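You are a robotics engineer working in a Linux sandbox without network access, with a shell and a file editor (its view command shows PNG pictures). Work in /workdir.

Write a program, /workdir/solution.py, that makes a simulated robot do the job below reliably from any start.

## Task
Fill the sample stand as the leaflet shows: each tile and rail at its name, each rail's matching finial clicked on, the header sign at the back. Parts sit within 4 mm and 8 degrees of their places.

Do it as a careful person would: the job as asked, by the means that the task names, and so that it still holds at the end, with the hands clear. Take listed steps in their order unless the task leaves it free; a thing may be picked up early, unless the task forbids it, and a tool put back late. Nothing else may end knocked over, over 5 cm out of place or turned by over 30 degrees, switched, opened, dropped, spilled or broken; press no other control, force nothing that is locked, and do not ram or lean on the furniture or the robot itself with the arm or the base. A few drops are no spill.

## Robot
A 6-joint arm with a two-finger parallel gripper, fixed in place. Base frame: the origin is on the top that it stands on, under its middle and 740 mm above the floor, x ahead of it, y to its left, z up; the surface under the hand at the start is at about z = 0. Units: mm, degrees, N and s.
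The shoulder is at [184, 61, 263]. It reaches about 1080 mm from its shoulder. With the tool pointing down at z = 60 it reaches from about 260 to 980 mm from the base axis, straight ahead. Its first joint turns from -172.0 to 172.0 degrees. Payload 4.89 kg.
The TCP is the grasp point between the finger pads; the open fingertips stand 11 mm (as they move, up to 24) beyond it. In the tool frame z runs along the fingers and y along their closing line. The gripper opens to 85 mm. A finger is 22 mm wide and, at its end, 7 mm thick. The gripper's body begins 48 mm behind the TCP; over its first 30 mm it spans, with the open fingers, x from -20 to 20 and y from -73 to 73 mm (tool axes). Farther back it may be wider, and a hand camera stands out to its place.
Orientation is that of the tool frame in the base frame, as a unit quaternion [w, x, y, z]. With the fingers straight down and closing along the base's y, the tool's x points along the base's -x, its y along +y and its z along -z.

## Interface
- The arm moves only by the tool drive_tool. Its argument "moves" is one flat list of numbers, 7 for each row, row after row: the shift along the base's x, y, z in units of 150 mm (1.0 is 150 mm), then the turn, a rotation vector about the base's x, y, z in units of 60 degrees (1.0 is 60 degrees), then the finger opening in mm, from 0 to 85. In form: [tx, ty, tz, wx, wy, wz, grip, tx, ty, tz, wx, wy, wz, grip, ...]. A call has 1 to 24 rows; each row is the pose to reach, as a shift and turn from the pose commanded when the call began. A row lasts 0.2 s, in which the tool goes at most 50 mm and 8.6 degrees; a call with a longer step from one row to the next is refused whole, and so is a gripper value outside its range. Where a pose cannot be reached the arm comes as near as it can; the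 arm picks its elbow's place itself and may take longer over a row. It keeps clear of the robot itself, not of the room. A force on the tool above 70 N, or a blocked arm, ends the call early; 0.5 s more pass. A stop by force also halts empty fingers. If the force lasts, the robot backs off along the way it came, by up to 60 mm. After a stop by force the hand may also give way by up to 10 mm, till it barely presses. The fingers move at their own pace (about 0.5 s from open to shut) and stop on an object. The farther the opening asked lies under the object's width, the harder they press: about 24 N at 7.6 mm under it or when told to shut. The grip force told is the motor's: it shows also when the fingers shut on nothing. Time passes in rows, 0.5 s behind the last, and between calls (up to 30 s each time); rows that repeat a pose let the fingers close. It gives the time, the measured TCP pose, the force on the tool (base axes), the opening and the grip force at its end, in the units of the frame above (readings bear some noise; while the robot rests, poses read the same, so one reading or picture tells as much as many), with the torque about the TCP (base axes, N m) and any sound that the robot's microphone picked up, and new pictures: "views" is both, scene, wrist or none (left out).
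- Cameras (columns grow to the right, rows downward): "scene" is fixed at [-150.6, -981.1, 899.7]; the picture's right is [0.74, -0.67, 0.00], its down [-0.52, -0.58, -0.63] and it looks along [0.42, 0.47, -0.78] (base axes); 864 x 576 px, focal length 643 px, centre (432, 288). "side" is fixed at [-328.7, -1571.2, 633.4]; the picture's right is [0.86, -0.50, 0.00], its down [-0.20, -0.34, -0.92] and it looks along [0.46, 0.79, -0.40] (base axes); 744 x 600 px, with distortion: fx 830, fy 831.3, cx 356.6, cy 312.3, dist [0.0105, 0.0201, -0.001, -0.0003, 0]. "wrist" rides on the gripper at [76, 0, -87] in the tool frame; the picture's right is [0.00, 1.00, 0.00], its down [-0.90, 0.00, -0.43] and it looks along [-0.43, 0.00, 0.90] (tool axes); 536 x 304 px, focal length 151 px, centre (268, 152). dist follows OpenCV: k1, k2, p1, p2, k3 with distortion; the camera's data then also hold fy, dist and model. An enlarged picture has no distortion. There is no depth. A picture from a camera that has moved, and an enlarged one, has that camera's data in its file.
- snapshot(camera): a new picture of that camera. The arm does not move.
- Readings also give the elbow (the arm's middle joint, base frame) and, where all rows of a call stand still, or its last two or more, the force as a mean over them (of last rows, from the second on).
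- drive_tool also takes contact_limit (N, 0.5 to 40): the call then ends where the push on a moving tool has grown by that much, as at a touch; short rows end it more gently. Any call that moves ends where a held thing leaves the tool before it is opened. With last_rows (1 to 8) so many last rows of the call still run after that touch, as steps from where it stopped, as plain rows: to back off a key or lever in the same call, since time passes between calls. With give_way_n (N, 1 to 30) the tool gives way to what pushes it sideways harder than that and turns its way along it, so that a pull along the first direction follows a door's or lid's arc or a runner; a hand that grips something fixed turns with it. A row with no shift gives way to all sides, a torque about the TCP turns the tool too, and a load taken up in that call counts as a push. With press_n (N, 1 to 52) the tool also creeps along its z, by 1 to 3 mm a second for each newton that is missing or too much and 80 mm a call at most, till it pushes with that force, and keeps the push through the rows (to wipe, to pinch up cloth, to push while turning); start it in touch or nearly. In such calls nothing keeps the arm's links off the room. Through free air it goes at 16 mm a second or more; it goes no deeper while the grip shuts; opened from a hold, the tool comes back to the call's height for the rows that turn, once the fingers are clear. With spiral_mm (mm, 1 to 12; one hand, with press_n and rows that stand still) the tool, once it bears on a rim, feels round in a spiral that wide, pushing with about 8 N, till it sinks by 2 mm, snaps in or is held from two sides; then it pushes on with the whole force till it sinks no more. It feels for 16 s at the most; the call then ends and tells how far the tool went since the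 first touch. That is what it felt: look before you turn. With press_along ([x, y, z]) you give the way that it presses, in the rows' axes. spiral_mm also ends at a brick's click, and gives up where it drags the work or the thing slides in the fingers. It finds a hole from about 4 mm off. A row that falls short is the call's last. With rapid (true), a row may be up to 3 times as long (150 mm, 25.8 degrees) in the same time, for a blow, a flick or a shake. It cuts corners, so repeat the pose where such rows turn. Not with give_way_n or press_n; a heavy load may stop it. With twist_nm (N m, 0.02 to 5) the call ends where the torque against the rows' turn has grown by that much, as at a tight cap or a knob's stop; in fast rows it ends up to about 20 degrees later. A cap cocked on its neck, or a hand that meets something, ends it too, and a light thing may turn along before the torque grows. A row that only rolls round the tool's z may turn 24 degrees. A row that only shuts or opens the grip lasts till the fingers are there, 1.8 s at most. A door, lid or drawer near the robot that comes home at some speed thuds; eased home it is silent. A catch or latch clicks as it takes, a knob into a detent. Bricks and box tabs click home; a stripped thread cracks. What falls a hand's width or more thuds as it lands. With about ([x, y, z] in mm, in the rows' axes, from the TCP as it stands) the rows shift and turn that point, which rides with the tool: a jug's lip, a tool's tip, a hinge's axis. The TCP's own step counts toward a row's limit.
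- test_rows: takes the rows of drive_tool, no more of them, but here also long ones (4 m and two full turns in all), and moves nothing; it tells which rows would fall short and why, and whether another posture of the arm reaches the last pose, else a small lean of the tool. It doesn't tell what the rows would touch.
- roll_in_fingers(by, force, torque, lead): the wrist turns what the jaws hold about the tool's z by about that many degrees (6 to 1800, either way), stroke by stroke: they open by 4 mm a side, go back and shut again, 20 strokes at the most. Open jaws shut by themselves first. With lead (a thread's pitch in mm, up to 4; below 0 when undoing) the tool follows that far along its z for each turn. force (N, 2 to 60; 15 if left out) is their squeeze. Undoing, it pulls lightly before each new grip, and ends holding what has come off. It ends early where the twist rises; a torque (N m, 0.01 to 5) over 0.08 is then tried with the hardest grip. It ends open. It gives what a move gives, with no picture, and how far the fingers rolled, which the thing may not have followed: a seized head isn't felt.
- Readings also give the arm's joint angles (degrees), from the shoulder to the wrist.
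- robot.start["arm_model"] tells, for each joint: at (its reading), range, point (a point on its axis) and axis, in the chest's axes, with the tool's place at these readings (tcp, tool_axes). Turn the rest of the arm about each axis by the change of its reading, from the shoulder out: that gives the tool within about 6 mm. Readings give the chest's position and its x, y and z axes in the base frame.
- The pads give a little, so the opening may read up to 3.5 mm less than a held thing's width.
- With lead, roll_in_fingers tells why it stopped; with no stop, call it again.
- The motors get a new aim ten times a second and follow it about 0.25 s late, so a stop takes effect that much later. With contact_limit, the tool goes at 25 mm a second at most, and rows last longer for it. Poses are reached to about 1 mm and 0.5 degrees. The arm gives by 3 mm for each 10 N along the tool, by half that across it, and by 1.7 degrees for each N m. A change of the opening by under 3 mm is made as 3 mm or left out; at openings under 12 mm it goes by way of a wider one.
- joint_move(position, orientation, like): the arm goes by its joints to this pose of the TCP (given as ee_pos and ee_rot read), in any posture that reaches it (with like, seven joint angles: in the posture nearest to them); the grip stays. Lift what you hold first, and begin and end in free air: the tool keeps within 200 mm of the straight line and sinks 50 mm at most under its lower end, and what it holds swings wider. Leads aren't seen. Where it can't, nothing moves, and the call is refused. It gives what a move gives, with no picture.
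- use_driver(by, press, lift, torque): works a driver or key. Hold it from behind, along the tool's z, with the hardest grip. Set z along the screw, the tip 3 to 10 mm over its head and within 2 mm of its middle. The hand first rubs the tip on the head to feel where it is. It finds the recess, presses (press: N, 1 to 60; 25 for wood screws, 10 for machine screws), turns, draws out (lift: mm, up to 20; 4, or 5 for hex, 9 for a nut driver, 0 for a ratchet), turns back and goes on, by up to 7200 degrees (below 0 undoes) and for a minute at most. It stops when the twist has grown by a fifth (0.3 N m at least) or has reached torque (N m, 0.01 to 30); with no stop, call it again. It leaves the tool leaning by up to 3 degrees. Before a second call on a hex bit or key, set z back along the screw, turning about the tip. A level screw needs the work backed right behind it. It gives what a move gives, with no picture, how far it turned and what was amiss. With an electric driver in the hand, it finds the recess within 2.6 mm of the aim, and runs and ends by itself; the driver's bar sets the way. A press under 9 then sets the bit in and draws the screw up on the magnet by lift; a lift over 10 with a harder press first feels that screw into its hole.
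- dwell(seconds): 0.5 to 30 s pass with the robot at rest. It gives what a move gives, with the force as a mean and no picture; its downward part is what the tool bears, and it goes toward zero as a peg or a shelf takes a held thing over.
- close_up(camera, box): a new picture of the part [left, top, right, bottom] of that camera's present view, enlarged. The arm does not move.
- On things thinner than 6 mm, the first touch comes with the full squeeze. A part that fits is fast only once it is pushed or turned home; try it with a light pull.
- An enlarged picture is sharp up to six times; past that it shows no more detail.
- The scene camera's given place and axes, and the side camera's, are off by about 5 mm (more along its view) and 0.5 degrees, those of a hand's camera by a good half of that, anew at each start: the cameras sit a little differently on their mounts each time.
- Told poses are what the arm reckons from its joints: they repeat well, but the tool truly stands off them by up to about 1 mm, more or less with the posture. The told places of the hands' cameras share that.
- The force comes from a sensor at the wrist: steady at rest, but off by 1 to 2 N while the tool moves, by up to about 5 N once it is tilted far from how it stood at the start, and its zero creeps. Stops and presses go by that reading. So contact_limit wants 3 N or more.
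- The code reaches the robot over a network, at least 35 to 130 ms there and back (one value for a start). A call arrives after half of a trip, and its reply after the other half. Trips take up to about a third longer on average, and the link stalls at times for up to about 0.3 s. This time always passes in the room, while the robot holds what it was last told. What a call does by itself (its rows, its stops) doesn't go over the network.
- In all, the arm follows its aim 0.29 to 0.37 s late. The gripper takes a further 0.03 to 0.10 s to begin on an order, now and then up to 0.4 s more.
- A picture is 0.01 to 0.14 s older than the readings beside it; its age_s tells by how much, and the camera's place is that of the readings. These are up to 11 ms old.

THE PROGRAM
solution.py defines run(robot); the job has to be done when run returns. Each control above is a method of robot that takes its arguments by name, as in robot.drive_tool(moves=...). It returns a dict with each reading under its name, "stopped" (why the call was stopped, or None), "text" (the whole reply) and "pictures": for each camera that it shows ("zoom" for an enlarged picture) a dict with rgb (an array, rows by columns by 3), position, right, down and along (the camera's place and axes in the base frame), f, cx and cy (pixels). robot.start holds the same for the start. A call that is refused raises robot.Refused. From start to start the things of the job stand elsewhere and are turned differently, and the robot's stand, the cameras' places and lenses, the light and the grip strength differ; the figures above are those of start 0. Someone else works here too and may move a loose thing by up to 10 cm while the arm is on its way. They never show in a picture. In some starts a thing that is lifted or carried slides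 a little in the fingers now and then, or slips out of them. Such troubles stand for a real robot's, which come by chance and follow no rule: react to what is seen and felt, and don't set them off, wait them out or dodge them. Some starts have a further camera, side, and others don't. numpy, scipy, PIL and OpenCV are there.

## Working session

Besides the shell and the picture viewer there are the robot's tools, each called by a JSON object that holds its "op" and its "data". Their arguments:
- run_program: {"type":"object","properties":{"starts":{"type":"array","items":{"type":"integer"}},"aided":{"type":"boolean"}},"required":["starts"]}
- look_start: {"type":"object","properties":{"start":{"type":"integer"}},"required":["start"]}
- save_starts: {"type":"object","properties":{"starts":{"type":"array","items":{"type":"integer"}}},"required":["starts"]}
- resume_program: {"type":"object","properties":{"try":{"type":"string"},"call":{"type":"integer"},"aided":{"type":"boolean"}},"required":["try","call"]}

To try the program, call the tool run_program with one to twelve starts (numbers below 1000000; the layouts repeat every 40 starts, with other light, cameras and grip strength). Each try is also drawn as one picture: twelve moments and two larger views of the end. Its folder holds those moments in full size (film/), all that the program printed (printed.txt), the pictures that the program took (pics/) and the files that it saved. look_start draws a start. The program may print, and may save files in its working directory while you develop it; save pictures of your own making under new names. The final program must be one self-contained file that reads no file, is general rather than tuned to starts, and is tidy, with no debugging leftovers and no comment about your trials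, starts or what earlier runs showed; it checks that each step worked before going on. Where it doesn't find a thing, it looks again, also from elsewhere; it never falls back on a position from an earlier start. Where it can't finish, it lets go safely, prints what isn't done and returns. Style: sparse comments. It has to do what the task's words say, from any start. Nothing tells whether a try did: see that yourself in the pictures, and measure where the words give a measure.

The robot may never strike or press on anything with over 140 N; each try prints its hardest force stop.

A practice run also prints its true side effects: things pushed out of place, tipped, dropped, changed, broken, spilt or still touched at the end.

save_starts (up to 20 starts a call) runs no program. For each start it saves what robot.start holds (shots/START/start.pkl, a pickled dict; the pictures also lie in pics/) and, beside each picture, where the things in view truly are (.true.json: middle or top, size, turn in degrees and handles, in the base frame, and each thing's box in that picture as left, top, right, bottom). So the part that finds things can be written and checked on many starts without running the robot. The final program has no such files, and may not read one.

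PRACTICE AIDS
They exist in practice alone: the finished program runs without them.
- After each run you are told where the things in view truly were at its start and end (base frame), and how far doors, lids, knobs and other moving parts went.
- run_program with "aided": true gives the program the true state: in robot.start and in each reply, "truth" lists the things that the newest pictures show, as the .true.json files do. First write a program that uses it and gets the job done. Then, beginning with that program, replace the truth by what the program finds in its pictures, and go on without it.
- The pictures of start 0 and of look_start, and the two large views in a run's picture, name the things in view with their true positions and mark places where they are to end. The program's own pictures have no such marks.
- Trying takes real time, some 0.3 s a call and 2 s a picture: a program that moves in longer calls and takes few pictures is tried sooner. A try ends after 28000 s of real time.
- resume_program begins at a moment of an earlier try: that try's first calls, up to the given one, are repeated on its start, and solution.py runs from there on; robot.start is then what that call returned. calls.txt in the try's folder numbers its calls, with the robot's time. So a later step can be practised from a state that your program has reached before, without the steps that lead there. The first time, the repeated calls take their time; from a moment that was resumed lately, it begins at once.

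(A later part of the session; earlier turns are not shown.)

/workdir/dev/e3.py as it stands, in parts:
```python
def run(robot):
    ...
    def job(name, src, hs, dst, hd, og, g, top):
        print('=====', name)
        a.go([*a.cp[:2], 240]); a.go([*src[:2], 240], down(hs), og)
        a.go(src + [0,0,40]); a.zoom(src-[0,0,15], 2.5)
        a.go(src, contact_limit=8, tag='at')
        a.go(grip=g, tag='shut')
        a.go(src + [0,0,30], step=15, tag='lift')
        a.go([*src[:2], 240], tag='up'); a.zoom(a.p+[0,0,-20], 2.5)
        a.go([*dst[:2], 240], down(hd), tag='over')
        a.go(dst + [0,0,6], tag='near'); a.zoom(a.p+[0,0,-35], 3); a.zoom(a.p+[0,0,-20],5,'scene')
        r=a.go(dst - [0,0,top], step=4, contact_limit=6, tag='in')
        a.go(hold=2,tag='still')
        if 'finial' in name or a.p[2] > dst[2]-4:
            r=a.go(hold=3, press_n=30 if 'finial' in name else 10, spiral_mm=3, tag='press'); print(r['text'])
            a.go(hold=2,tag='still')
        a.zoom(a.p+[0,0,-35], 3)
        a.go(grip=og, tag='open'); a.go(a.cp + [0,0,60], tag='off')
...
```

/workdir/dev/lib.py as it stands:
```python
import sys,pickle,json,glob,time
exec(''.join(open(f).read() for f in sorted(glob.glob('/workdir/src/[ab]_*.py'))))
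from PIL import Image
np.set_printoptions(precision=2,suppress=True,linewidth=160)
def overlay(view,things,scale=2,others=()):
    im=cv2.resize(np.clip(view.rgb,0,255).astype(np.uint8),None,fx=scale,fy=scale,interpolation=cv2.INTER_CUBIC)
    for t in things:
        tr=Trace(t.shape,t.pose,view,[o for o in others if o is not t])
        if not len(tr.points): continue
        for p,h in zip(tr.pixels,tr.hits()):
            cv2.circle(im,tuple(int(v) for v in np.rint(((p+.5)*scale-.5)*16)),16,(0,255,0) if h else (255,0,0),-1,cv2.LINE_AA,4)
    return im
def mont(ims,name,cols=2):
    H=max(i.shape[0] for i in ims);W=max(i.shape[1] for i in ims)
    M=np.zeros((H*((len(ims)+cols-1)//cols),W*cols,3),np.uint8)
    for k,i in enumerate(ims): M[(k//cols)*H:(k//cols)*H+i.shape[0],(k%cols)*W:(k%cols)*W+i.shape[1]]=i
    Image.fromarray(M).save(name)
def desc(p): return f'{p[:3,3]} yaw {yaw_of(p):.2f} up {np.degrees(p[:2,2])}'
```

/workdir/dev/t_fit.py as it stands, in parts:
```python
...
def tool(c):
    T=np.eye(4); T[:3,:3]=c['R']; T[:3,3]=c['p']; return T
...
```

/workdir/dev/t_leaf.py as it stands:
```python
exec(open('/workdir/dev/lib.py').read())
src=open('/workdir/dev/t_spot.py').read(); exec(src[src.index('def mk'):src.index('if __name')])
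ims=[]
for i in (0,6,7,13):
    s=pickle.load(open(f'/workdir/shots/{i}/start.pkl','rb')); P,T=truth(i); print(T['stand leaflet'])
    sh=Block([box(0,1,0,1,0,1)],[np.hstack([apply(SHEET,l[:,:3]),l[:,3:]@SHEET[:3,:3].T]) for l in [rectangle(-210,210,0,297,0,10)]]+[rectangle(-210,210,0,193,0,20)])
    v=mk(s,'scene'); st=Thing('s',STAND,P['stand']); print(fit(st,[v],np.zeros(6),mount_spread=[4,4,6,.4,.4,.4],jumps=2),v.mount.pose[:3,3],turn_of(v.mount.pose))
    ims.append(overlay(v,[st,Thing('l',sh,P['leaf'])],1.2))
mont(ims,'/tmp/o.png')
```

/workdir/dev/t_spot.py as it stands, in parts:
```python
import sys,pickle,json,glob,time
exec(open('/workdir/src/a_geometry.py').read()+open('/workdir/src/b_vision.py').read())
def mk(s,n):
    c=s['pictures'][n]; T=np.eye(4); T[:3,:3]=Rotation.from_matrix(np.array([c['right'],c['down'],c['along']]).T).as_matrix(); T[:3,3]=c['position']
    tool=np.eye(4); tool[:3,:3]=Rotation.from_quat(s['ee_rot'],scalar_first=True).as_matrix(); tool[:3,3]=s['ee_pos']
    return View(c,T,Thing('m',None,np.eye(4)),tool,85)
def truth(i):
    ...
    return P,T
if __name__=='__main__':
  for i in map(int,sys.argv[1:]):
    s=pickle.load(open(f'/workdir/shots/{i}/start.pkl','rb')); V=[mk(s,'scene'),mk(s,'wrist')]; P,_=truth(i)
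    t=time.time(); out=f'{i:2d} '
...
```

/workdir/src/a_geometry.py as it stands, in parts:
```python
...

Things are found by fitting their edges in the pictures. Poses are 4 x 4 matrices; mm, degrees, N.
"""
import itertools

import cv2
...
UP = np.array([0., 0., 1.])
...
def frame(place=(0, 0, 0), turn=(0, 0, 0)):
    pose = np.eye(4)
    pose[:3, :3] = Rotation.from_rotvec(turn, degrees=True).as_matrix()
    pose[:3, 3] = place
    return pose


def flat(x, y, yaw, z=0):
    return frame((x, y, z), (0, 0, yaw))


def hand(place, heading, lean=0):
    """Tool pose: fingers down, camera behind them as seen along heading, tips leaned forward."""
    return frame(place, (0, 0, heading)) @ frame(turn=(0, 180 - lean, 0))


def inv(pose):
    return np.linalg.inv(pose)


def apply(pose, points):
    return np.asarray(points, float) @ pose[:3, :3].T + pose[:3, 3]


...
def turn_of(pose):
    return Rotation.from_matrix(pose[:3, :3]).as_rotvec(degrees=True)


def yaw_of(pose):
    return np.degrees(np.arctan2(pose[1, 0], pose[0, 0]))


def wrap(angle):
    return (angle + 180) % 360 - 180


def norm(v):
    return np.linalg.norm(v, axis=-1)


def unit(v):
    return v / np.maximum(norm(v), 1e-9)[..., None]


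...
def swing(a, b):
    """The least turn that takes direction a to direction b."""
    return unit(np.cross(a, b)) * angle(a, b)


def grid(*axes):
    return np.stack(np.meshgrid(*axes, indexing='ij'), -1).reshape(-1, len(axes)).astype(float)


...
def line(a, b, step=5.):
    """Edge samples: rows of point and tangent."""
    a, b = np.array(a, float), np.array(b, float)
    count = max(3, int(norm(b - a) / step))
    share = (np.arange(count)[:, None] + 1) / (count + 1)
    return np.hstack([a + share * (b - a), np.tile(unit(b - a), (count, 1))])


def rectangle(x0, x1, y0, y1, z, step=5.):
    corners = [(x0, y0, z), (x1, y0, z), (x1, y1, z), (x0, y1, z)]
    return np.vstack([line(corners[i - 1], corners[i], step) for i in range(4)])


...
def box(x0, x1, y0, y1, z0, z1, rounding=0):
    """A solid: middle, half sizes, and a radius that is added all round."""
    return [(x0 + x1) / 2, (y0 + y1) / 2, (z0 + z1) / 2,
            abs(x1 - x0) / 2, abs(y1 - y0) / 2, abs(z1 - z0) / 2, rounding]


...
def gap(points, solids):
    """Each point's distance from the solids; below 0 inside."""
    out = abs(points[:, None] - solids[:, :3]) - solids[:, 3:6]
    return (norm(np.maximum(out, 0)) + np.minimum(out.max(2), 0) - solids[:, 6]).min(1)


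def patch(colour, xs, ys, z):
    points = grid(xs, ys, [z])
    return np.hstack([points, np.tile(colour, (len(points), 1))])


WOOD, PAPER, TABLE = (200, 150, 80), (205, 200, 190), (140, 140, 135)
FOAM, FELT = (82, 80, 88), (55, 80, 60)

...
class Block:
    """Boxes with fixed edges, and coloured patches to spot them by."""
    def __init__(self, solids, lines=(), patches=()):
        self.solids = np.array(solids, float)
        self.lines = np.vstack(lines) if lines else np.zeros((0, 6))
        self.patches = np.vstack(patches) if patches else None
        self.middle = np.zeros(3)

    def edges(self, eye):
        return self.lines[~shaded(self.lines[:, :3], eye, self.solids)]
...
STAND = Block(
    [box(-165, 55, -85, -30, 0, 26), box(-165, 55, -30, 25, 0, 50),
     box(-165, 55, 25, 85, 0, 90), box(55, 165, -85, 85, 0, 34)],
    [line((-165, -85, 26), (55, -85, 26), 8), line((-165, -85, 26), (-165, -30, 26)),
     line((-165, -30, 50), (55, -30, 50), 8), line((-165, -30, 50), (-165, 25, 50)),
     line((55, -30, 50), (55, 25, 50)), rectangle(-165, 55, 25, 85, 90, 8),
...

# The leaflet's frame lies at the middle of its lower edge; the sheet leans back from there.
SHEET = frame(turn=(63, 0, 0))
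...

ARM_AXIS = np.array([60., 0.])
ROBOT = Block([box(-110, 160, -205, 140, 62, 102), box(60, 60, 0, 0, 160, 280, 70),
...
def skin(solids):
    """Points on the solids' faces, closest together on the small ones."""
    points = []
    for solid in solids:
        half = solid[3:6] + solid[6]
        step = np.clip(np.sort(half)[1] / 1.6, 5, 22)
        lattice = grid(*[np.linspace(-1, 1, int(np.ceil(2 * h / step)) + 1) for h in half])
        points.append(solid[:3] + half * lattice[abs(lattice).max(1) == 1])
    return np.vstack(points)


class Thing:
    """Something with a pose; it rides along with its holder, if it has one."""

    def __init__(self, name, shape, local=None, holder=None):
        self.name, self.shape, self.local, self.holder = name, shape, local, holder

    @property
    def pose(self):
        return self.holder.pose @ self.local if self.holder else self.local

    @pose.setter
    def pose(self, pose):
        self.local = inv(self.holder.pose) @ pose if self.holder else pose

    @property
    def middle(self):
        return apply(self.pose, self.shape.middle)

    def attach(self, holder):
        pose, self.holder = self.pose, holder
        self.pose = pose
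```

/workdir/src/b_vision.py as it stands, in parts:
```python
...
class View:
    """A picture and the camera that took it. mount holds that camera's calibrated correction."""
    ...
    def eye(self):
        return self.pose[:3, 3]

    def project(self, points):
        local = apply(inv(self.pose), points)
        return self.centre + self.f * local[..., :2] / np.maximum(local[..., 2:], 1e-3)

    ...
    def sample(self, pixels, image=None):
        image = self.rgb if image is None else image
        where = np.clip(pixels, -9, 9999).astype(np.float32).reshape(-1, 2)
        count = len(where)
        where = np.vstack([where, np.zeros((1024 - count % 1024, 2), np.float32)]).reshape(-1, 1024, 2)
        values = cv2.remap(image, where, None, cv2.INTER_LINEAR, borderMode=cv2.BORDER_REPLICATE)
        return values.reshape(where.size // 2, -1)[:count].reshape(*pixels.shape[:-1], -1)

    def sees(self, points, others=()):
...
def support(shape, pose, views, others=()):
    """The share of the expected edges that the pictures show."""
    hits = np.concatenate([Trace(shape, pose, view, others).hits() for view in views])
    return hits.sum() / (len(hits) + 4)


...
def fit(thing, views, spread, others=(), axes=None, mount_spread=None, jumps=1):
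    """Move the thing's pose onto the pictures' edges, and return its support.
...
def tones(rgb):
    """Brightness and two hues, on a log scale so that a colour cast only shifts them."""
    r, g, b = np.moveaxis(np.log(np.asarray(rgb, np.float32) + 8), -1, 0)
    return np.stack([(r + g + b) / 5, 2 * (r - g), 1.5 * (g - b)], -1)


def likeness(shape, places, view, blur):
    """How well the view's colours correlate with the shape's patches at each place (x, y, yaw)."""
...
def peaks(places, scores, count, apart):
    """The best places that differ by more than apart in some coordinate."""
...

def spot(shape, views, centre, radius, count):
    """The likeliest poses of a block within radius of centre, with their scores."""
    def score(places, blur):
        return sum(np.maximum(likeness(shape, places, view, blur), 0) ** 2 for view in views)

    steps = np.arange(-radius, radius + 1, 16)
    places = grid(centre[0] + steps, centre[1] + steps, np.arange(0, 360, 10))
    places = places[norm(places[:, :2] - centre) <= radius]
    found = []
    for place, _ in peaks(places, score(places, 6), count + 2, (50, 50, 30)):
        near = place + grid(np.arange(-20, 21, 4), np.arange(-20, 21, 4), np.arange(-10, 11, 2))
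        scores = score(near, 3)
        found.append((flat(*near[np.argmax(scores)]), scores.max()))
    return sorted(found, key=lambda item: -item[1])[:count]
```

View /tmp/o.png

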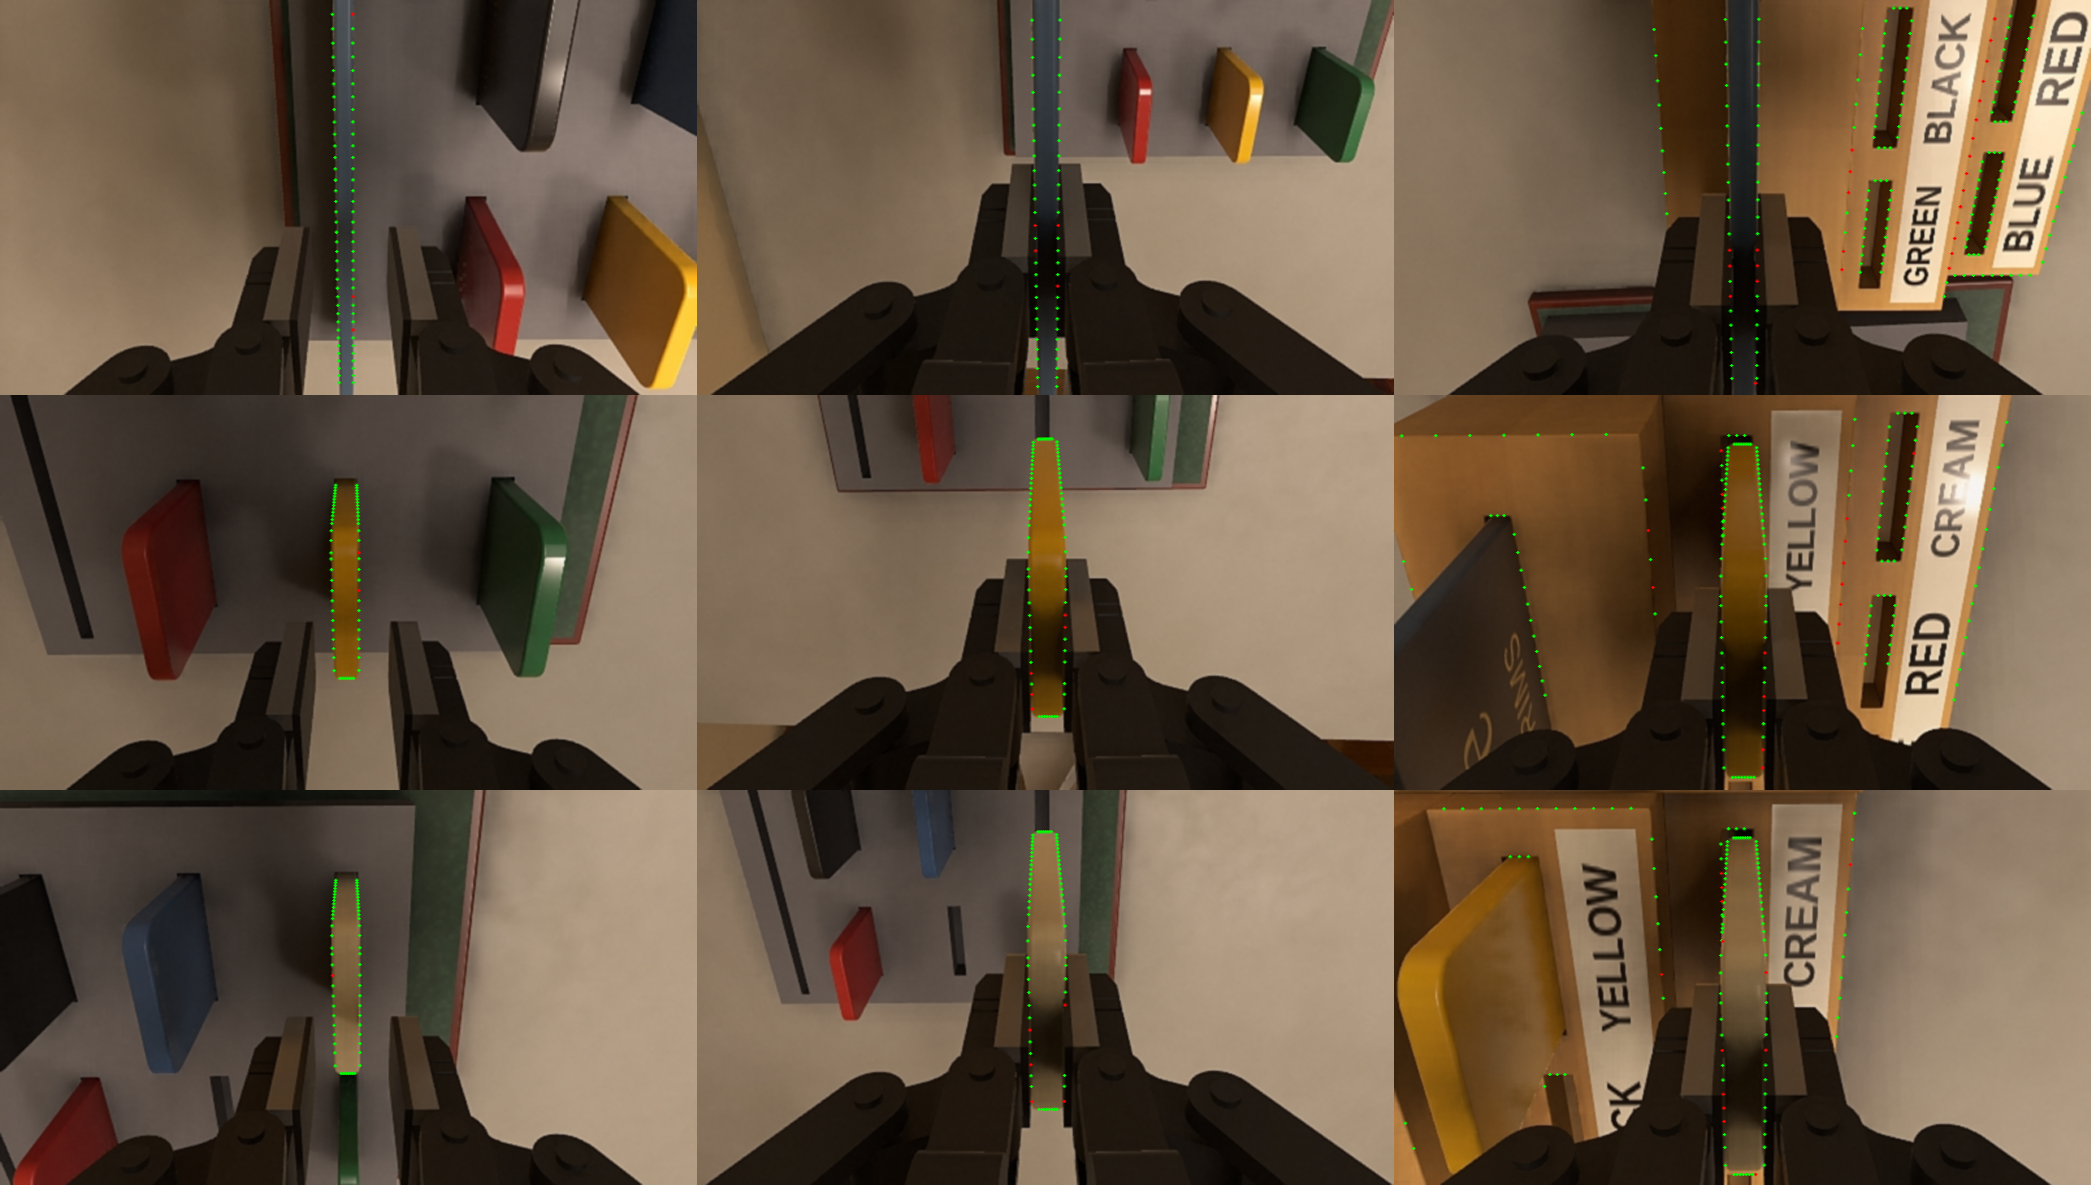

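```bash
cd /workdir; grep -l "stand leaflet" shots/*/pics/*scene*.true.json | cut -d/ -f2 | sort -n | tr '\n' ' '; sed -i 's/for i in (0,6,7,13)/for i in map(int,sys.argv[1:])/' dev/t_leaf.py; python3 dev/t_leaf.py 6 $(grep -l "stand leaflet" shots/*/pics/*scene*.true.json | cut -d/ -f2 | sort -n | sed -n '2p;8p;12p')
```

```text
2 3 4 6 9 17 23 26 27 28 31 32 36 37 {'name': 'stand leaflet', 'centre': [250.0, -575.0, 133.0], 'size': [420.0, 193.0, 265.0], 'yaw': 180.0, 'tilt': 0, 'foot_top_z': [0.0, 265.0], 'box': [305, 27, 505, 265]}
0.958029197080292 [0.16 0.72 3.61] [ 0.37 -0.21 -0.28]
{'name': 'stand leaflet', 'centre': [251.0, -547.0, 133.0], 'size': [420.0, 193.0, 265.0], 'yaw': 178.0, 'tilt': 0, 'foot_top_z': [0.0, 265.0], 'box': [317, 68, 506, 294]}
0.943327239488117 [-4.4  -1.17 -8.32] [ 0.47 -0.28  0.37]
{'name': 'stand leaflet', 'centre': [247.0, -553.0, 133.0], 'size': [420.0, 193.0, 265.0], 'yaw': 177.0, 'tilt': 0, 'foot_top_z': [0.0, 265.0], 'box': [315, 25, 529, 271]}
0.9468864468864469 [ 5.48 -1.86  3.47] [-0.14 -0.25  0.29]
{'name': 'stand leaflet', 'centre': [273.0, -557.0, 133.0], 'size': [420.0, 193.0, 265.0], 'yaw': 179.0, 'tilt': 0, 'foot_top_z': [0.0, 265.0], 'box': [297, 62, 532, 311]}
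0.9758812615955473 [ 1.59 -1.55 -2.38] [ 0.21  0.02 -0.08]
```

View /tmp/o.png

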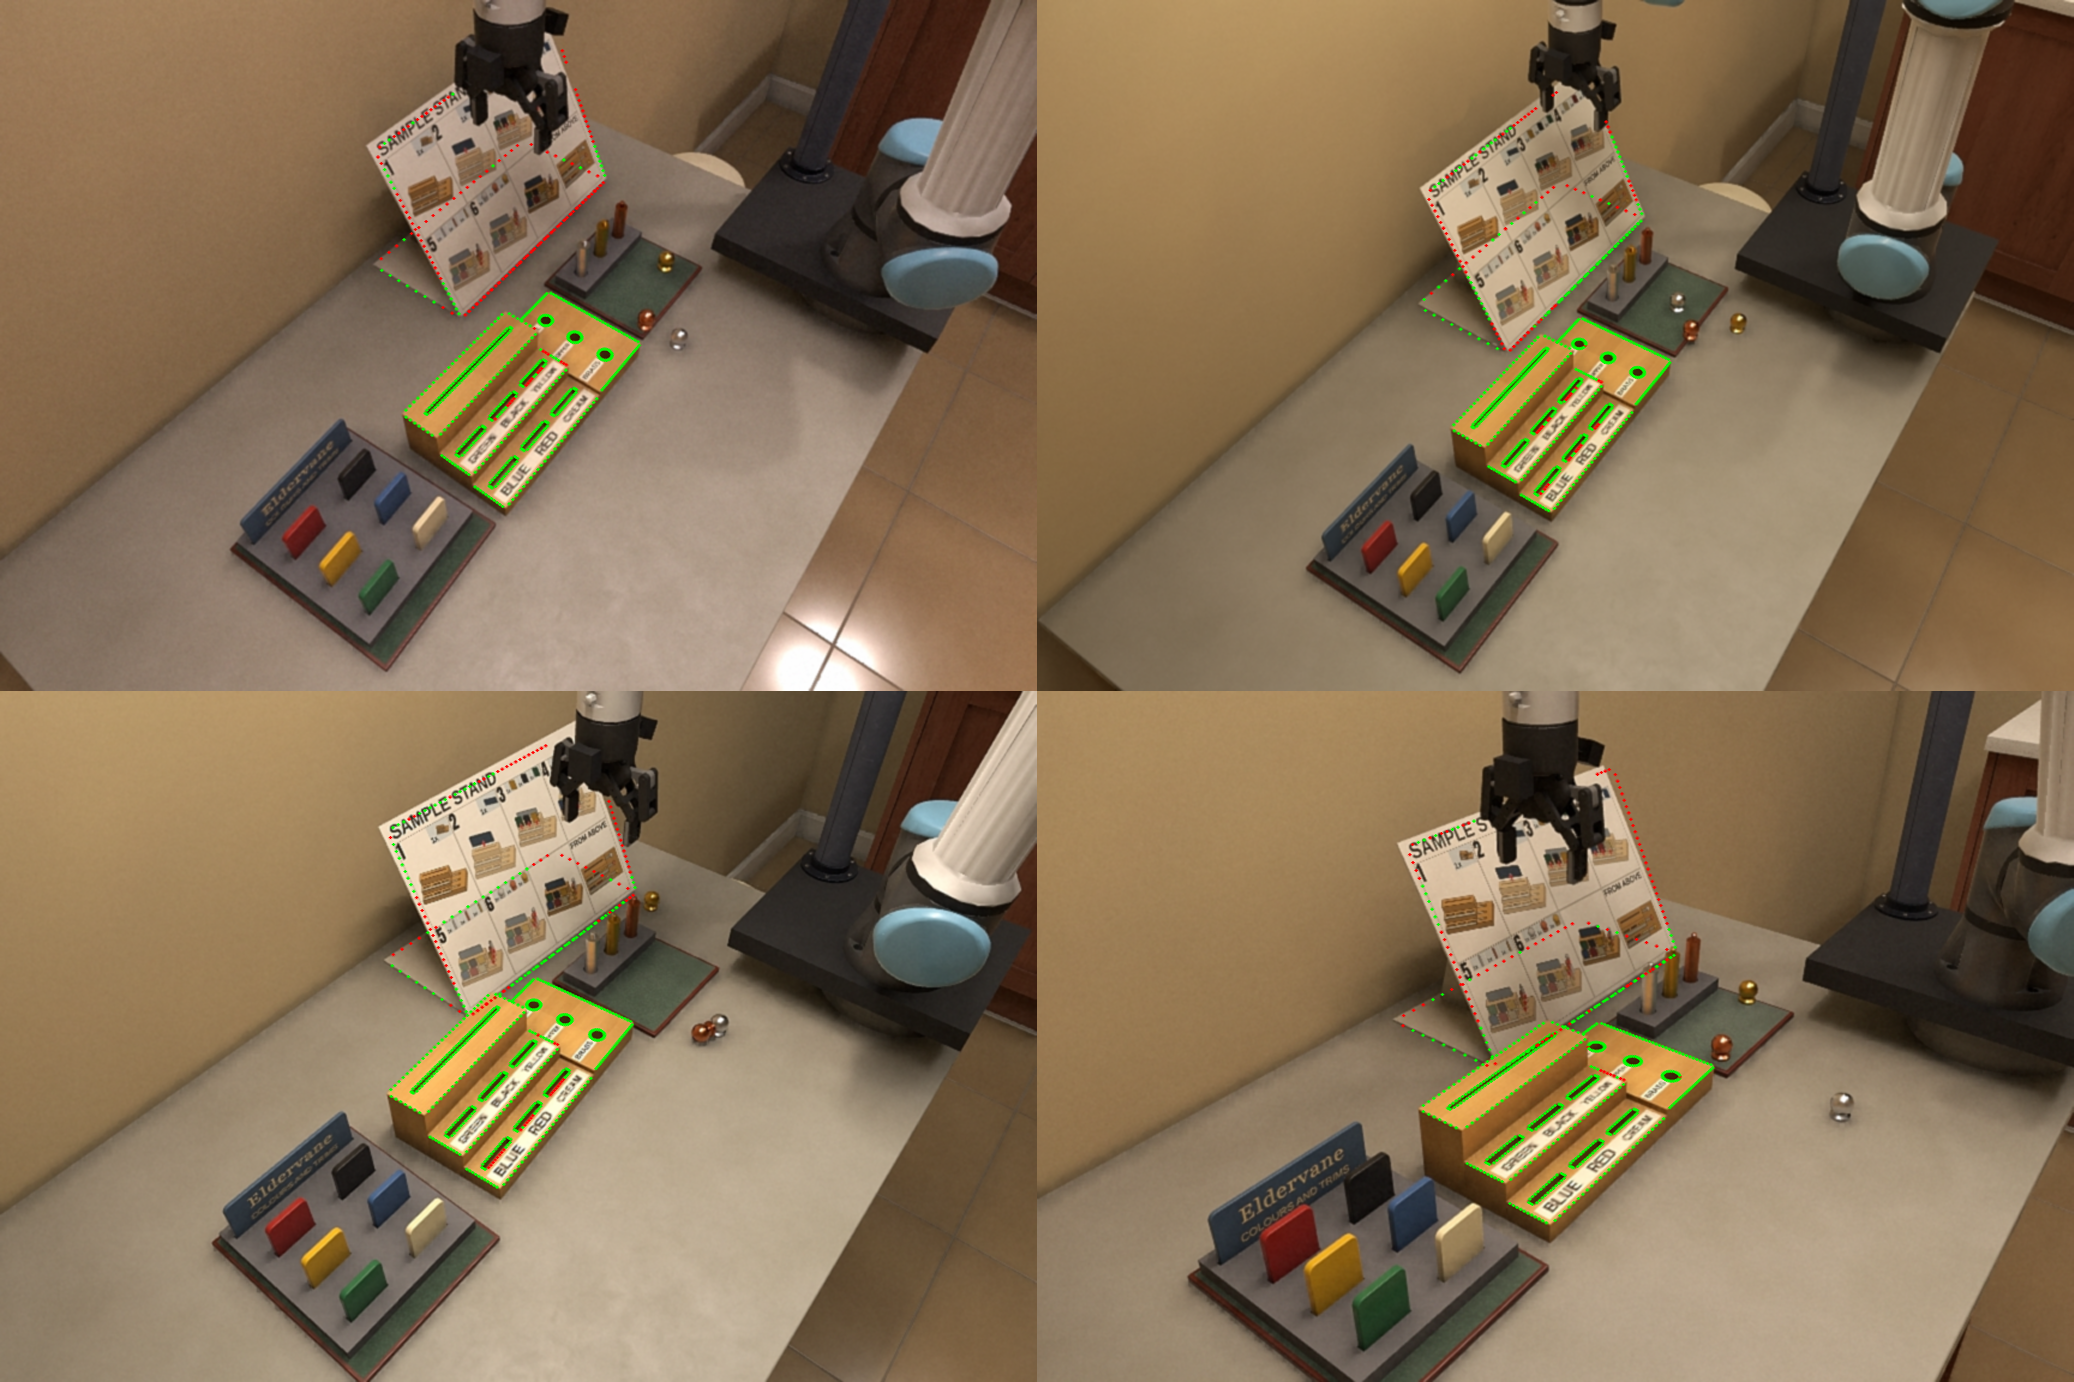

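```bash
cd /workdir; cat > dev/t_leaf2.py <<'EOF'
exec(open('/workdir/dev/lib.py').read())
src=open('/workdir/dev/t_spot.py').read(); exec(src[src.index('def mk'):src.index('if __name')])
D=[]
for i in (2,3,4,6,9,17,23,26,27,28):
    s=pickle.load(open(f'/workdir/shots/{i}/start.pkl','rb')); P,T=truth(i)
    st=Thing('s',STAND,P['stand']); v=mk(s,'scene'); fit(st,[v],np.zeros(6),mount_spread=[4,4,6,.4,.4,.4],jumps=2)
    D.append(([v,mk(s,'wrist')],P['leaf'],st))
def shape(y0,z0,y1,z1):
    c=[(-210,y0,z0),(210,y0,z0),(210,y1,z1),(-210,y1,z1)]
    return Block([box(0,1,0,1,0,1)],[line(c[i-1],c[i],10) for i in range(4)])
R=[]
for y1 in range(100,130,3):
  for z1 in (262,265):
    for y0,z0 in ((0,1),(0,4),(3,2)):
        sh=shape(y0,z0,y1,z1); R.append((np.mean([support(sh,p,V,[st]) for V,p,st in D]).round(3),y0,z0,y1,z1))
print(sorted(R)[-5:])
EOF
python3 dev/t_leaf2.py
```

```text
[(np.float64(0.458), 0, 4, 121, 265), (np.float64(0.458), 0, 4, 124, 265), (np.float64(0.463), 0, 4, 127, 265), (np.float64(0.465), 0, 4, 124, 262), (np.float64(0.469), 0, 4, 112, 262)]
```

```bash
cd /workdir; cat >> dev/t_leaf2.py <<'EOF'
for W,L in ((420,297),(420,285),(420,292),(410,290)):
  out=[]
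  for V,p,st in D:
    sh=Block([box(0,1,0,1,-2,-1)],[rectangle(-W/2,W/2,0,L,0,10)]); t=Thing('l',sh,p@frame((0,0,2),(66,0,0)))
    s=fit(t,V,[3,3,3,3,.5,.5],[st],jumps=2); l=inv(p)@t.pose; out.append([s,*l[:3,3],*turn_of(l)])
  print(W,L,np.median(out,0),np.std(out,0))
  if L==297: print(np.array(out))
EOF
python3 dev/t_leaf2.py | tail -n +2
```

```text
420 297 [ 0.78 -0.64 -0.84  8.1  59.41 -0.07 -0.21] [0.05 0.97 1.63 2.2  1.2  0.24 0.3 ]
[[ 0.82 -1.6   1.61  8.91 60.14 -0.18 -0.27]
 [ 0.76  0.52 -1.6   4.62 61.08 -0.24  0.12]
 [ 0.83 -1.45 -0.45  9.89 59.06  0.35  0.15]
 [ 0.77 -2.47 -1.22  8.77 59.08  0.29 -0.39]
 [ 0.79 -0.48  0.46  7.   58.97 -0.24 -0.5 ]
 [ 0.76 -0.94 -1.33  5.63 60.81 -0.25 -0.15]
 [ 0.84 -0.22 -1.93  9.91 58.24  0.12  0.19]
 [ 0.75 -0.6  -2.36 10.86 56.84  0.04  0.38]
 [ 0.77 -0.69  0.8   4.25 60.08  0.1  -0.34]
 [ 0.94  1.05  2.98  7.42 59.75 -0.35 -0.51]]
420 285 [ 0.8  -0.55  0.71  4.31 60.33 -0.12 -0.08] [0.06 0.95 1.26 1.56 0.32 0.21 0.38]
420 292 [ 0.78 -0.6   0.21  7.14 59.78  0.02 -0.21] [0.1  1.09 2.11 2.28 1.39 0.17 0.29]
410 290 [ 0.77 -2.86 -0.34  7.06 60.23  0.13  0.07] [0.07 3.1  2.1  2.36 0.43 0.26 0.31]
```

```bash
cd /workdir; cat > dev/t_leaf3.py <<'EOF'
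src=open('/workdir/dev/t_leaf2.py').read(); exec(src[:src.index('R=[]')])
for W,L in ((420,297),(420,300),(420,303),(420,306),(424,303)):
  out=[]
  for V,p,st in D:
    sh=Block([box(0,1,0,1,-2,-1)],[rectangle(-W/2,W/2,0,L,0,10)]); t=Thing('l',sh,p@frame((0,0,3),(60,0,0)))
    s=fit(t,V,[2,2,2,1,.5,.5],[st],jumps=1); l=inv(p)@t.pose; out.append([s,*l[:3,3],*turn_of(l)])
  print(W,L,np.median(out,0),np.std(out,0))
EOF
python3 dev/t_leaf3.py
```

```text
420 297 [ 0.78 -0.4   0.24  7.15 59.85 -0.19 -0.04] [0.1  0.9  1.32 2.11 0.85 0.23 0.29]
420 300 [ 0.9  -0.56  0.29  6.04 59.83 -0.   -0.19] [0.09 0.93 1.29 1.05 0.33 0.29 0.33]
420 303 [ 0.85 -0.35  0.44  3.6  60.44 -0.08  0.05] [0.11 0.72 1.12 1.15 0.23 0.23 0.3 ]
420 306 [ 0.79  0.14  0.18  0.86 60.78 -0.28  0.11] [0.06 0.78 1.4  2.26 0.53 0.17 0.32]
424 303 [ 0.83  0.78  1.28  2.42 60.22  0.35 -0.01] [0.1  1.28 1.25 1.28 0.17 0.33 0.41]
```

```bash
cd /workdir; tail -3 runs/004_start6/printed.txt | cut -c1-600; head -12 runs/008_start34/printed.txt | cut -c1-300; grep -n "snap\|heard" runs/00[67]_start6/printed.txt | cut -c1-260 | head; cat runs/007_start6/calls.txt | tail -12 | cut -c1-250
```

```text
chest position: [0.1, 0.1, 263.0]
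chest axes: [[1.0, 0.0, 0.0], [0.0, 1.0, 0.0], [0.0, 0.0, 1.0]]
{'stopped': None, 'text': "would fall short: row 3 (row 3: the arm would meet the robot's body; short by 130.0 mm and 0.0 degrees; another posture of the arm reaches the last pose)", 'would fall short': "row 3 (row 3: the arm would meet the robot's body; short by 130.0 mm and 0.0 degrees; another posture of the arm reaches the last pose)", 'truth': [{'name': 'sample stand', 'centre': [520.0, -300.0, 45.0], 'size': [330.0, 170.0, 90.0], 'yaw': -180.0, 'tilt': 0, 'foot_top_z': [0.0, 90.0]}, {'name': 'blue enamel tile', 'centre': [770.0, -328.0, 47.0], 'size': [54.0, 8.0, 72.0], 'yaw': -177.0, 't
 -100:  0:170 -15:170 -30:170 -45:170
  -90:  0:170 -15:380 -30:380 -45:320
  -75:  0:360 -15:300 -30:240 -45:220
  -60:  0:300 -15:260 -30:240 -45:230
would fall short: row 10, 11, 12, 13, 14, 15, 16, 17, 18, 19, 20, 21, 22, 23, 24 (row 10: the arm would meet the robot's body; short by 12.0 mm and 0.0 degrees; no clear posture reaches the last pose 
would fall short: row 15, 16, 17, 18, 19, 20, 21, 22, 23, 24 (row 15: the arm would meet the robot's body; short by 4.0 mm and 0.0 degrees; no clear posture reaches the last pose from here)
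would fall short: row 16, 17, 18, 19, 20, 21, 22, 23, 24 (row 16: the arm would meet the robot's body; short by 4.0 mm and 0.0 degrees; no clear posture reaches the last pose from here)
would fall short: row 18, 19, 20, 21, 22, 23, 24 (row 18: the arm would meet the robot's body; short by 13.0 mm and 0.0 degrees; no clear posture reaches the last pose from here)
  -45:  0:310 -15:260 -30:250 -45:230
  -30:  0:330 -15:260 -30:200 -45:190
    0:  0:330 -15:270 -30:210 -45:ok
   30:  0:330 -15:260 -30:200 -45:170
runs/007_start6/printed.txt:6:push t 147.9 [405.0, -353.4, 122.4] err [ 0.9 -0.9  6. ] F [-1.0, 0.8, 16.2] M [0.08, 0.08, 0.0] o 27.0 42.8 None {'mean force': [-0.97, 0.89, 15.98], 'heard': 'snap'}
112 149.3 s drive_tool
113 150.6 s drive_tool
114 152.0 s drive_tool
115 153.3 s drive_tool
116 154.7 s drive_tool
117 156.0 s drive_tool
118 157.4 s drive_tool
119 158.7 s drive_tool
120 160.1 s drive_tool
121 161.4 s drive_tool
122 162.8 s drive_tool
123 164.5 s drive_tool
```

```bash
cd /workdir; python3 - <<'EOF'
s=open('src/a_geometry.py').read()
s=s.replace("import itertools\n","import heapq\nimport itertools\n")
a=s.index("# The leaflet's frame"); b=s.index('ARM_AXIS =')
s=s[:a]+'''# The leaflet's frame lies under the middle of its lower edge; the sheet leans back. Behind it is out of bounds.
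SHEET = frame((0, 0, 5.5), (60, 0, 0))
SHEET_CORNERS = apply(SHEET, [(-210, 0, 0), (210, 0, 0), (210, 300, 0), (-210, 300, 0)])
LEAFLET = Block(
    [box(-210, 210, .57 * z + 7, 193, 0, z + 15) for z in range(0, 265, 15)] + [box(-600, 600, 200, 260, 0, 900)],
    [line(SHEET_CORNERS[i - 1], SHEET_CORNERS[i], 10) for i in range(4)],
    [np.hstack([apply(SHEET, p[:, :3]), p[:, 3:]]) for p in (
        patch(PAPER, np.linspace(-195, 195, 9), [15, 140, 288], 0), patch(PAPER, [-198, 198], [50, 100, 190, 240], 0),
        patch(SHADE, np.linspace(-195, 195, 9), [-18, 318], 0), patch(SHADE, [-228, 228], np.linspace(20, 280, 7), 0))])

'''+s[b:]
s=s.replace("FOAM, FELT = (82, 80, 88), (55, 80, 60)","FOAM, FELT, SHADE = (82, 80, 88), (55, 80, 60), (120, 115, 105)")
s=s.replace('''def grid(*axes):''','''def blend(a, b, share):
    pose = frame(turn=share * turn_of(b @ inv(a))) @ a
    pose[:3, 3] = a[:3, 3] + share * (b - a)[:3, 3]
    return pose


def subdivide(path, step, turn):
    """The path after its first pose, in pieces of at most step mm and turn degrees."""
    poses = []
    for a, b in zip(path, path[1:]):
        count = int(max(norm((b - a)[:3, 3]) / step, norm(turn_of(b @ inv(a))) / turn)) + 1
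        poses += [blend(a, b, (i + 1) / count) for i in range(count)]
    return poses


def grid(*axes):''')
s=s.replace('''def patch(colour''','''def bounds(solids):
    half = solids[:, 3:6] + solids[:, 6:]
    return (solids[:, :3] - half).min(0), (solids[:, :3] + half).max(0)


def patch(colour''')
s=s.replace('''        self.middle = np.zeros(3)

    def edges''','''        self.middle = np.zeros(3)

    def edges''')
s=s.replace("step = np.clip(np.sort(half)[1] / 1.6, 5, 22)","step = np.clip(np.sort(half)[1] / 2, 4, 12)")
s=s.replace('''    def attach(self, holder):''','''    @property
    def corners(self):
        points = self.shape.lines[:, :3] if isinstance(self.shape, Block) else np.array(bounds(self.shape.solids))
        return apply(self.pose, grid(*zip(points.min(0), points.max(0))))

    def attach(self, holder):''')
s+='''

def clearance(points, things, most=25.):
    """The least distance of the points from the things and the table, counted up to most."""
    least = min(most, points[:, 2].min())
    for thing in things:
        low, high = bounds(thing.shape.solids)
        local, reach = apply(inv(thing.pose), points), max(least, 0)
        near = local[((local > low - reach) & (local < high + reach)).all(1)]
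        least = gap(near, thing.shape.solids).min(initial=least)
    return least
'''
open('src/a_geometry.py','w').write(s)

s=open('src/b_vision.py').read()
a=s.index('def spot(')
s=s[:a]+'''def spot(shape, views, centre, radius, count, others=()):
    """The likeliest poses of a block within radius of centre, where none of the others stands."""
    def score(places, blur):
        return sum(np.maximum(likeness(shape, places, view, blur), 0) ** 2 for view in views)

    steps = np.arange(-radius, radius + 1, 16)
    spots = grid(centre[0] + steps, centre[1] + steps, [5])
    spots = spots[norm(spots[:, :2] - centre[:2]) <= radius]
    for other in others:
        spots = spots[gap(apply(inv(other.pose), spots), other.shape.solids) > (15 if shape is LEAFLET else 65)]
    places = np.vstack([spots * [1, 1, 0] + [0, 0, yaw] for yaw in range(0, 360, 10)])
    found = []
    for place, _ in peaks(places, score(places, 6), count + 2, (50, 50, 30)):
        near = place + grid(np.arange(-20, 21, 4), np.arange(-20, 21, 4), np.arange(-10, 11, 2))
        scores = score(near, 3)
        found.append((scores.max(), flat(*near[np.argmax(scores)])))
    return [pose for _, pose in sorted(found, key=lambda item: -item[0])[:count]]


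def roundness(view, centres, radius):
    """How much the view looks like a ball at each centre: contrast across its outline and calm around it."""
    sight = unit(centres - view.eye)
    a = unit(np.cross(sight, view.pose[:3, 1]))
    middle = view.project(centres)
    u, v = (view.project(centres + radius * axis) - middle for axis in (a, np.cross(sight, a)))
    t = np.linspace(0, 2 * np.pi, 20, endpoint=False)[:, None]
    spokes = np.cos(t) * u[:, None] + np.sin(t) * v[:, None]
    inner, outer, far = (view.sample(middle[:, None] + k * spokes) for k in (.8, 1.15, 1.5))

    def contrast(p, q):
        step = norm(p - q) / ((p + q).mean(-1) / 2 + 30)
        return step / (step + .12)

    return (contrast(inner, outer) - contrast(outer, far)).mean(1)


def colour(thing, views, others):
    """The thing's tones, or None where no view shows enough of it."""
    points = apply(thing.pose, thing.shape.core)
    others = [other for other in others if other is not thing]
    found = np.vstack([tones(view.sample(view.project(points)))[view.sees(points, others)] for view in views])
    return np.median(found, 0) if len(found) > 8 else None
'''
open('src/b_vision.py','w').write(s)
EOF
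cat > src/c_arm.py <<'EOF'


# ---------------------------------------------------------------- arm

def camera_pose(picture):
    pose = frame(picture['position'])
    axes = np.array([picture['right'], picture['down'], picture['along']]).T
    pose[:3, :3] = Rotation.from_matrix(axes).as_matrix()
    return pose


def lean_of(tool):
    return swing(-UP, tool[:3, 2])


def wrist_of(tool):
    """Where the wrist lies, seen from above and from the arm's first axis."""
    return tool[:2, 3] - 280 * tool[:2, 2] - ARM_AXIS


def roll_of(tool):
    """About what the last joint reads at this pose."""
    wrist = wrist_of(tool)
    shoulder = np.degrees(np.arctan2(wrist[1], wrist[0]) - np.arcsin(134 / max(norm(wrist), 134)))
    return wrap(shoulder - yaw_of(frame(turn=-lean_of(tool)) @ tool) - 180)


def strain(tool):
    """A cost for poses that lean, wind the wrist far or lie at the borders of the reach."""
    radius = norm(wrist_of(tool))
    return norm(lean_of(tool)) + abs(roll_of(tool)) / 15 + .6 * max(0, 300 - radius, radius - 950)


def route(start, goal, height):
    """Poses that lead up to the height, across and down, round the robot and within the wrist's range."""
    ends = np.array([[*pose[:3, 3], *lean_of(pose), roll_of(pose)] for pose in (start, goal)])
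    nearest = min(330, *norm(ends[:, :2] - ARM_AXIS))
    path = []
    for x, y, z, *lean, roll in np.linspace(*ends, 9):
        out = [x, y] - ARM_AXIS
        place = (*ARM_AXIS + unit(out) * max(norm(out), nearest), max(height, z))
        pose = frame(place, lean) @ hand((0, 0, 0), 0)
        path.append(pose @ flat(0, 0, roll - roll_of(pose)))
    return path + [goal]


class Arm:
    """The robot's controls. pose is the measured tool pose and aim the commanded one, which rows count from."""

    def __init__(self, robot):
        self.robot, self.sounds = robot, []
        self.read(robot.start)
        self.aim, self.moves, self.grip = self.pose, 1, min(self.opening, 85.)
        self.cameras = {name: robot.start['pictures'][name] for name in ('wrist', 'scene')}
        self.mounts = {name: Thing(name, None, np.eye(4)) for name in self.cameras}
        self.lens = inv(self.pose) @ camera_pose(self.cameras['wrist'])

    def read(self, reply):
        self.pose = frame(reply['ee_pos'], Rotation.from_quat(np.roll(reply['ee_rot'], -1)).as_rotvec(degrees=True))
        self.opening, self.stopped = reply['opening'], reply.get('stopped')
        self.force = np.array(reply.get('mean force', reply['force']), float)
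        if reply.get('heard'):
            self.sounds.append(str(reply['heard']))

    def rows(self, poses):
        rows, last = [], np.zeros(3)
        for pose in poses:
            turn = turn_of(pose @ inv(self.aim))
            last = min(turn, turn - 360 * unit(turn), key=lambda option: norm(option - last))
            rows += [*(pose - self.aim)[:3, 3] / 150, *last / 60, self.grip]
        return [float(value) for value in rows]

    def reaches(self, path):
        try:
            return 'would fall short' not in self.robot.test_rows(moves=self.rows(path))
        except self.robot.Refused:
            return False

    def move(self, path, step=35., touch=None, rest=1):
        """Follow the path, with touch only as far as a push of so many N. False if the arm stopped on the way."""
        poses = subdivide([self.aim] + path, step if touch is None else 4.5, 6.5 if touch is None else 2)
        poses += poses[-1:] * rest
        options = {} if touch is None else {'contact_limit': touch}
        calls = -(-len(poses) // 24)
        for piece in np.array_split(np.array(poses), calls):
            self.read(self.robot.drive_tool(moves=self.rows(piece), **options))
            if self.stopped:
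                self.aim, self.moves = self.pose, 1
                return False
            self.aim = piece[-1]
        if norm(self.force) < 4:
            self.moves = min(self.moves + 1, 6)
            self.aim = blend(self.aim, self.pose, 1 / self.moves)
        return True

    def set_grip(self, opening):
        self.grip = float(np.clip(opening, 0, 85))
        self.read(self.robot.drive_tool(moves=self.rows([self.aim] * 2)))

    def view(self, picture, camera):
        told = camera_pose(picture)
        if camera == 'wrist':
            told[:3, 3] = self.pose[:3, 3] + told[:3, :3] @ self.lens[:3, :3].T @ self.lens[:3, 3]
            self.pose[:3, :3] = told[:3, :3] @ self.lens[:3, :3].T
        return View(picture, told, self.mounts[camera], self.pose.copy(), self.opening)

    def look(self, points, camera='wrist', margin=8):
        """A new picture, enlarged as far as it still shows the points and margin mm around them."""
        whole = self.cameras[camera]
        told = self.pose @ self.lens if camera == 'wrist' else camera_pose(whole)
        local = apply(inv(told @ self.mounts[camera].pose), np.reshape(points, (-1, 3)))
        depth = np.maximum(local[:, 2:], 20)
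        size, centre = np.array(whole['rgb'].shape[1::-1]), np.array([whole['cx'], whole['cy']])
        low = np.clip((centre + whole['f'] * (local[:, :2] - margin) / depth).min(0), 0, size)
        high = np.clip((centre + whole['f'] * (local[:, :2] + margin) / depth).max(0), 0, size)
        half = size / 2 * np.clip(((high - low) / size).max(), 1 / 6, .99)
        middle = np.clip((low + high) / 2, half, size - half)
        reply = self.robot.close_up(camera=camera, box=[float(v) for v in (*middle - half, *middle + half)])
        return self.view(reply['pictures']['zoom'], camera)
EOF
```

```text
(no output)
```

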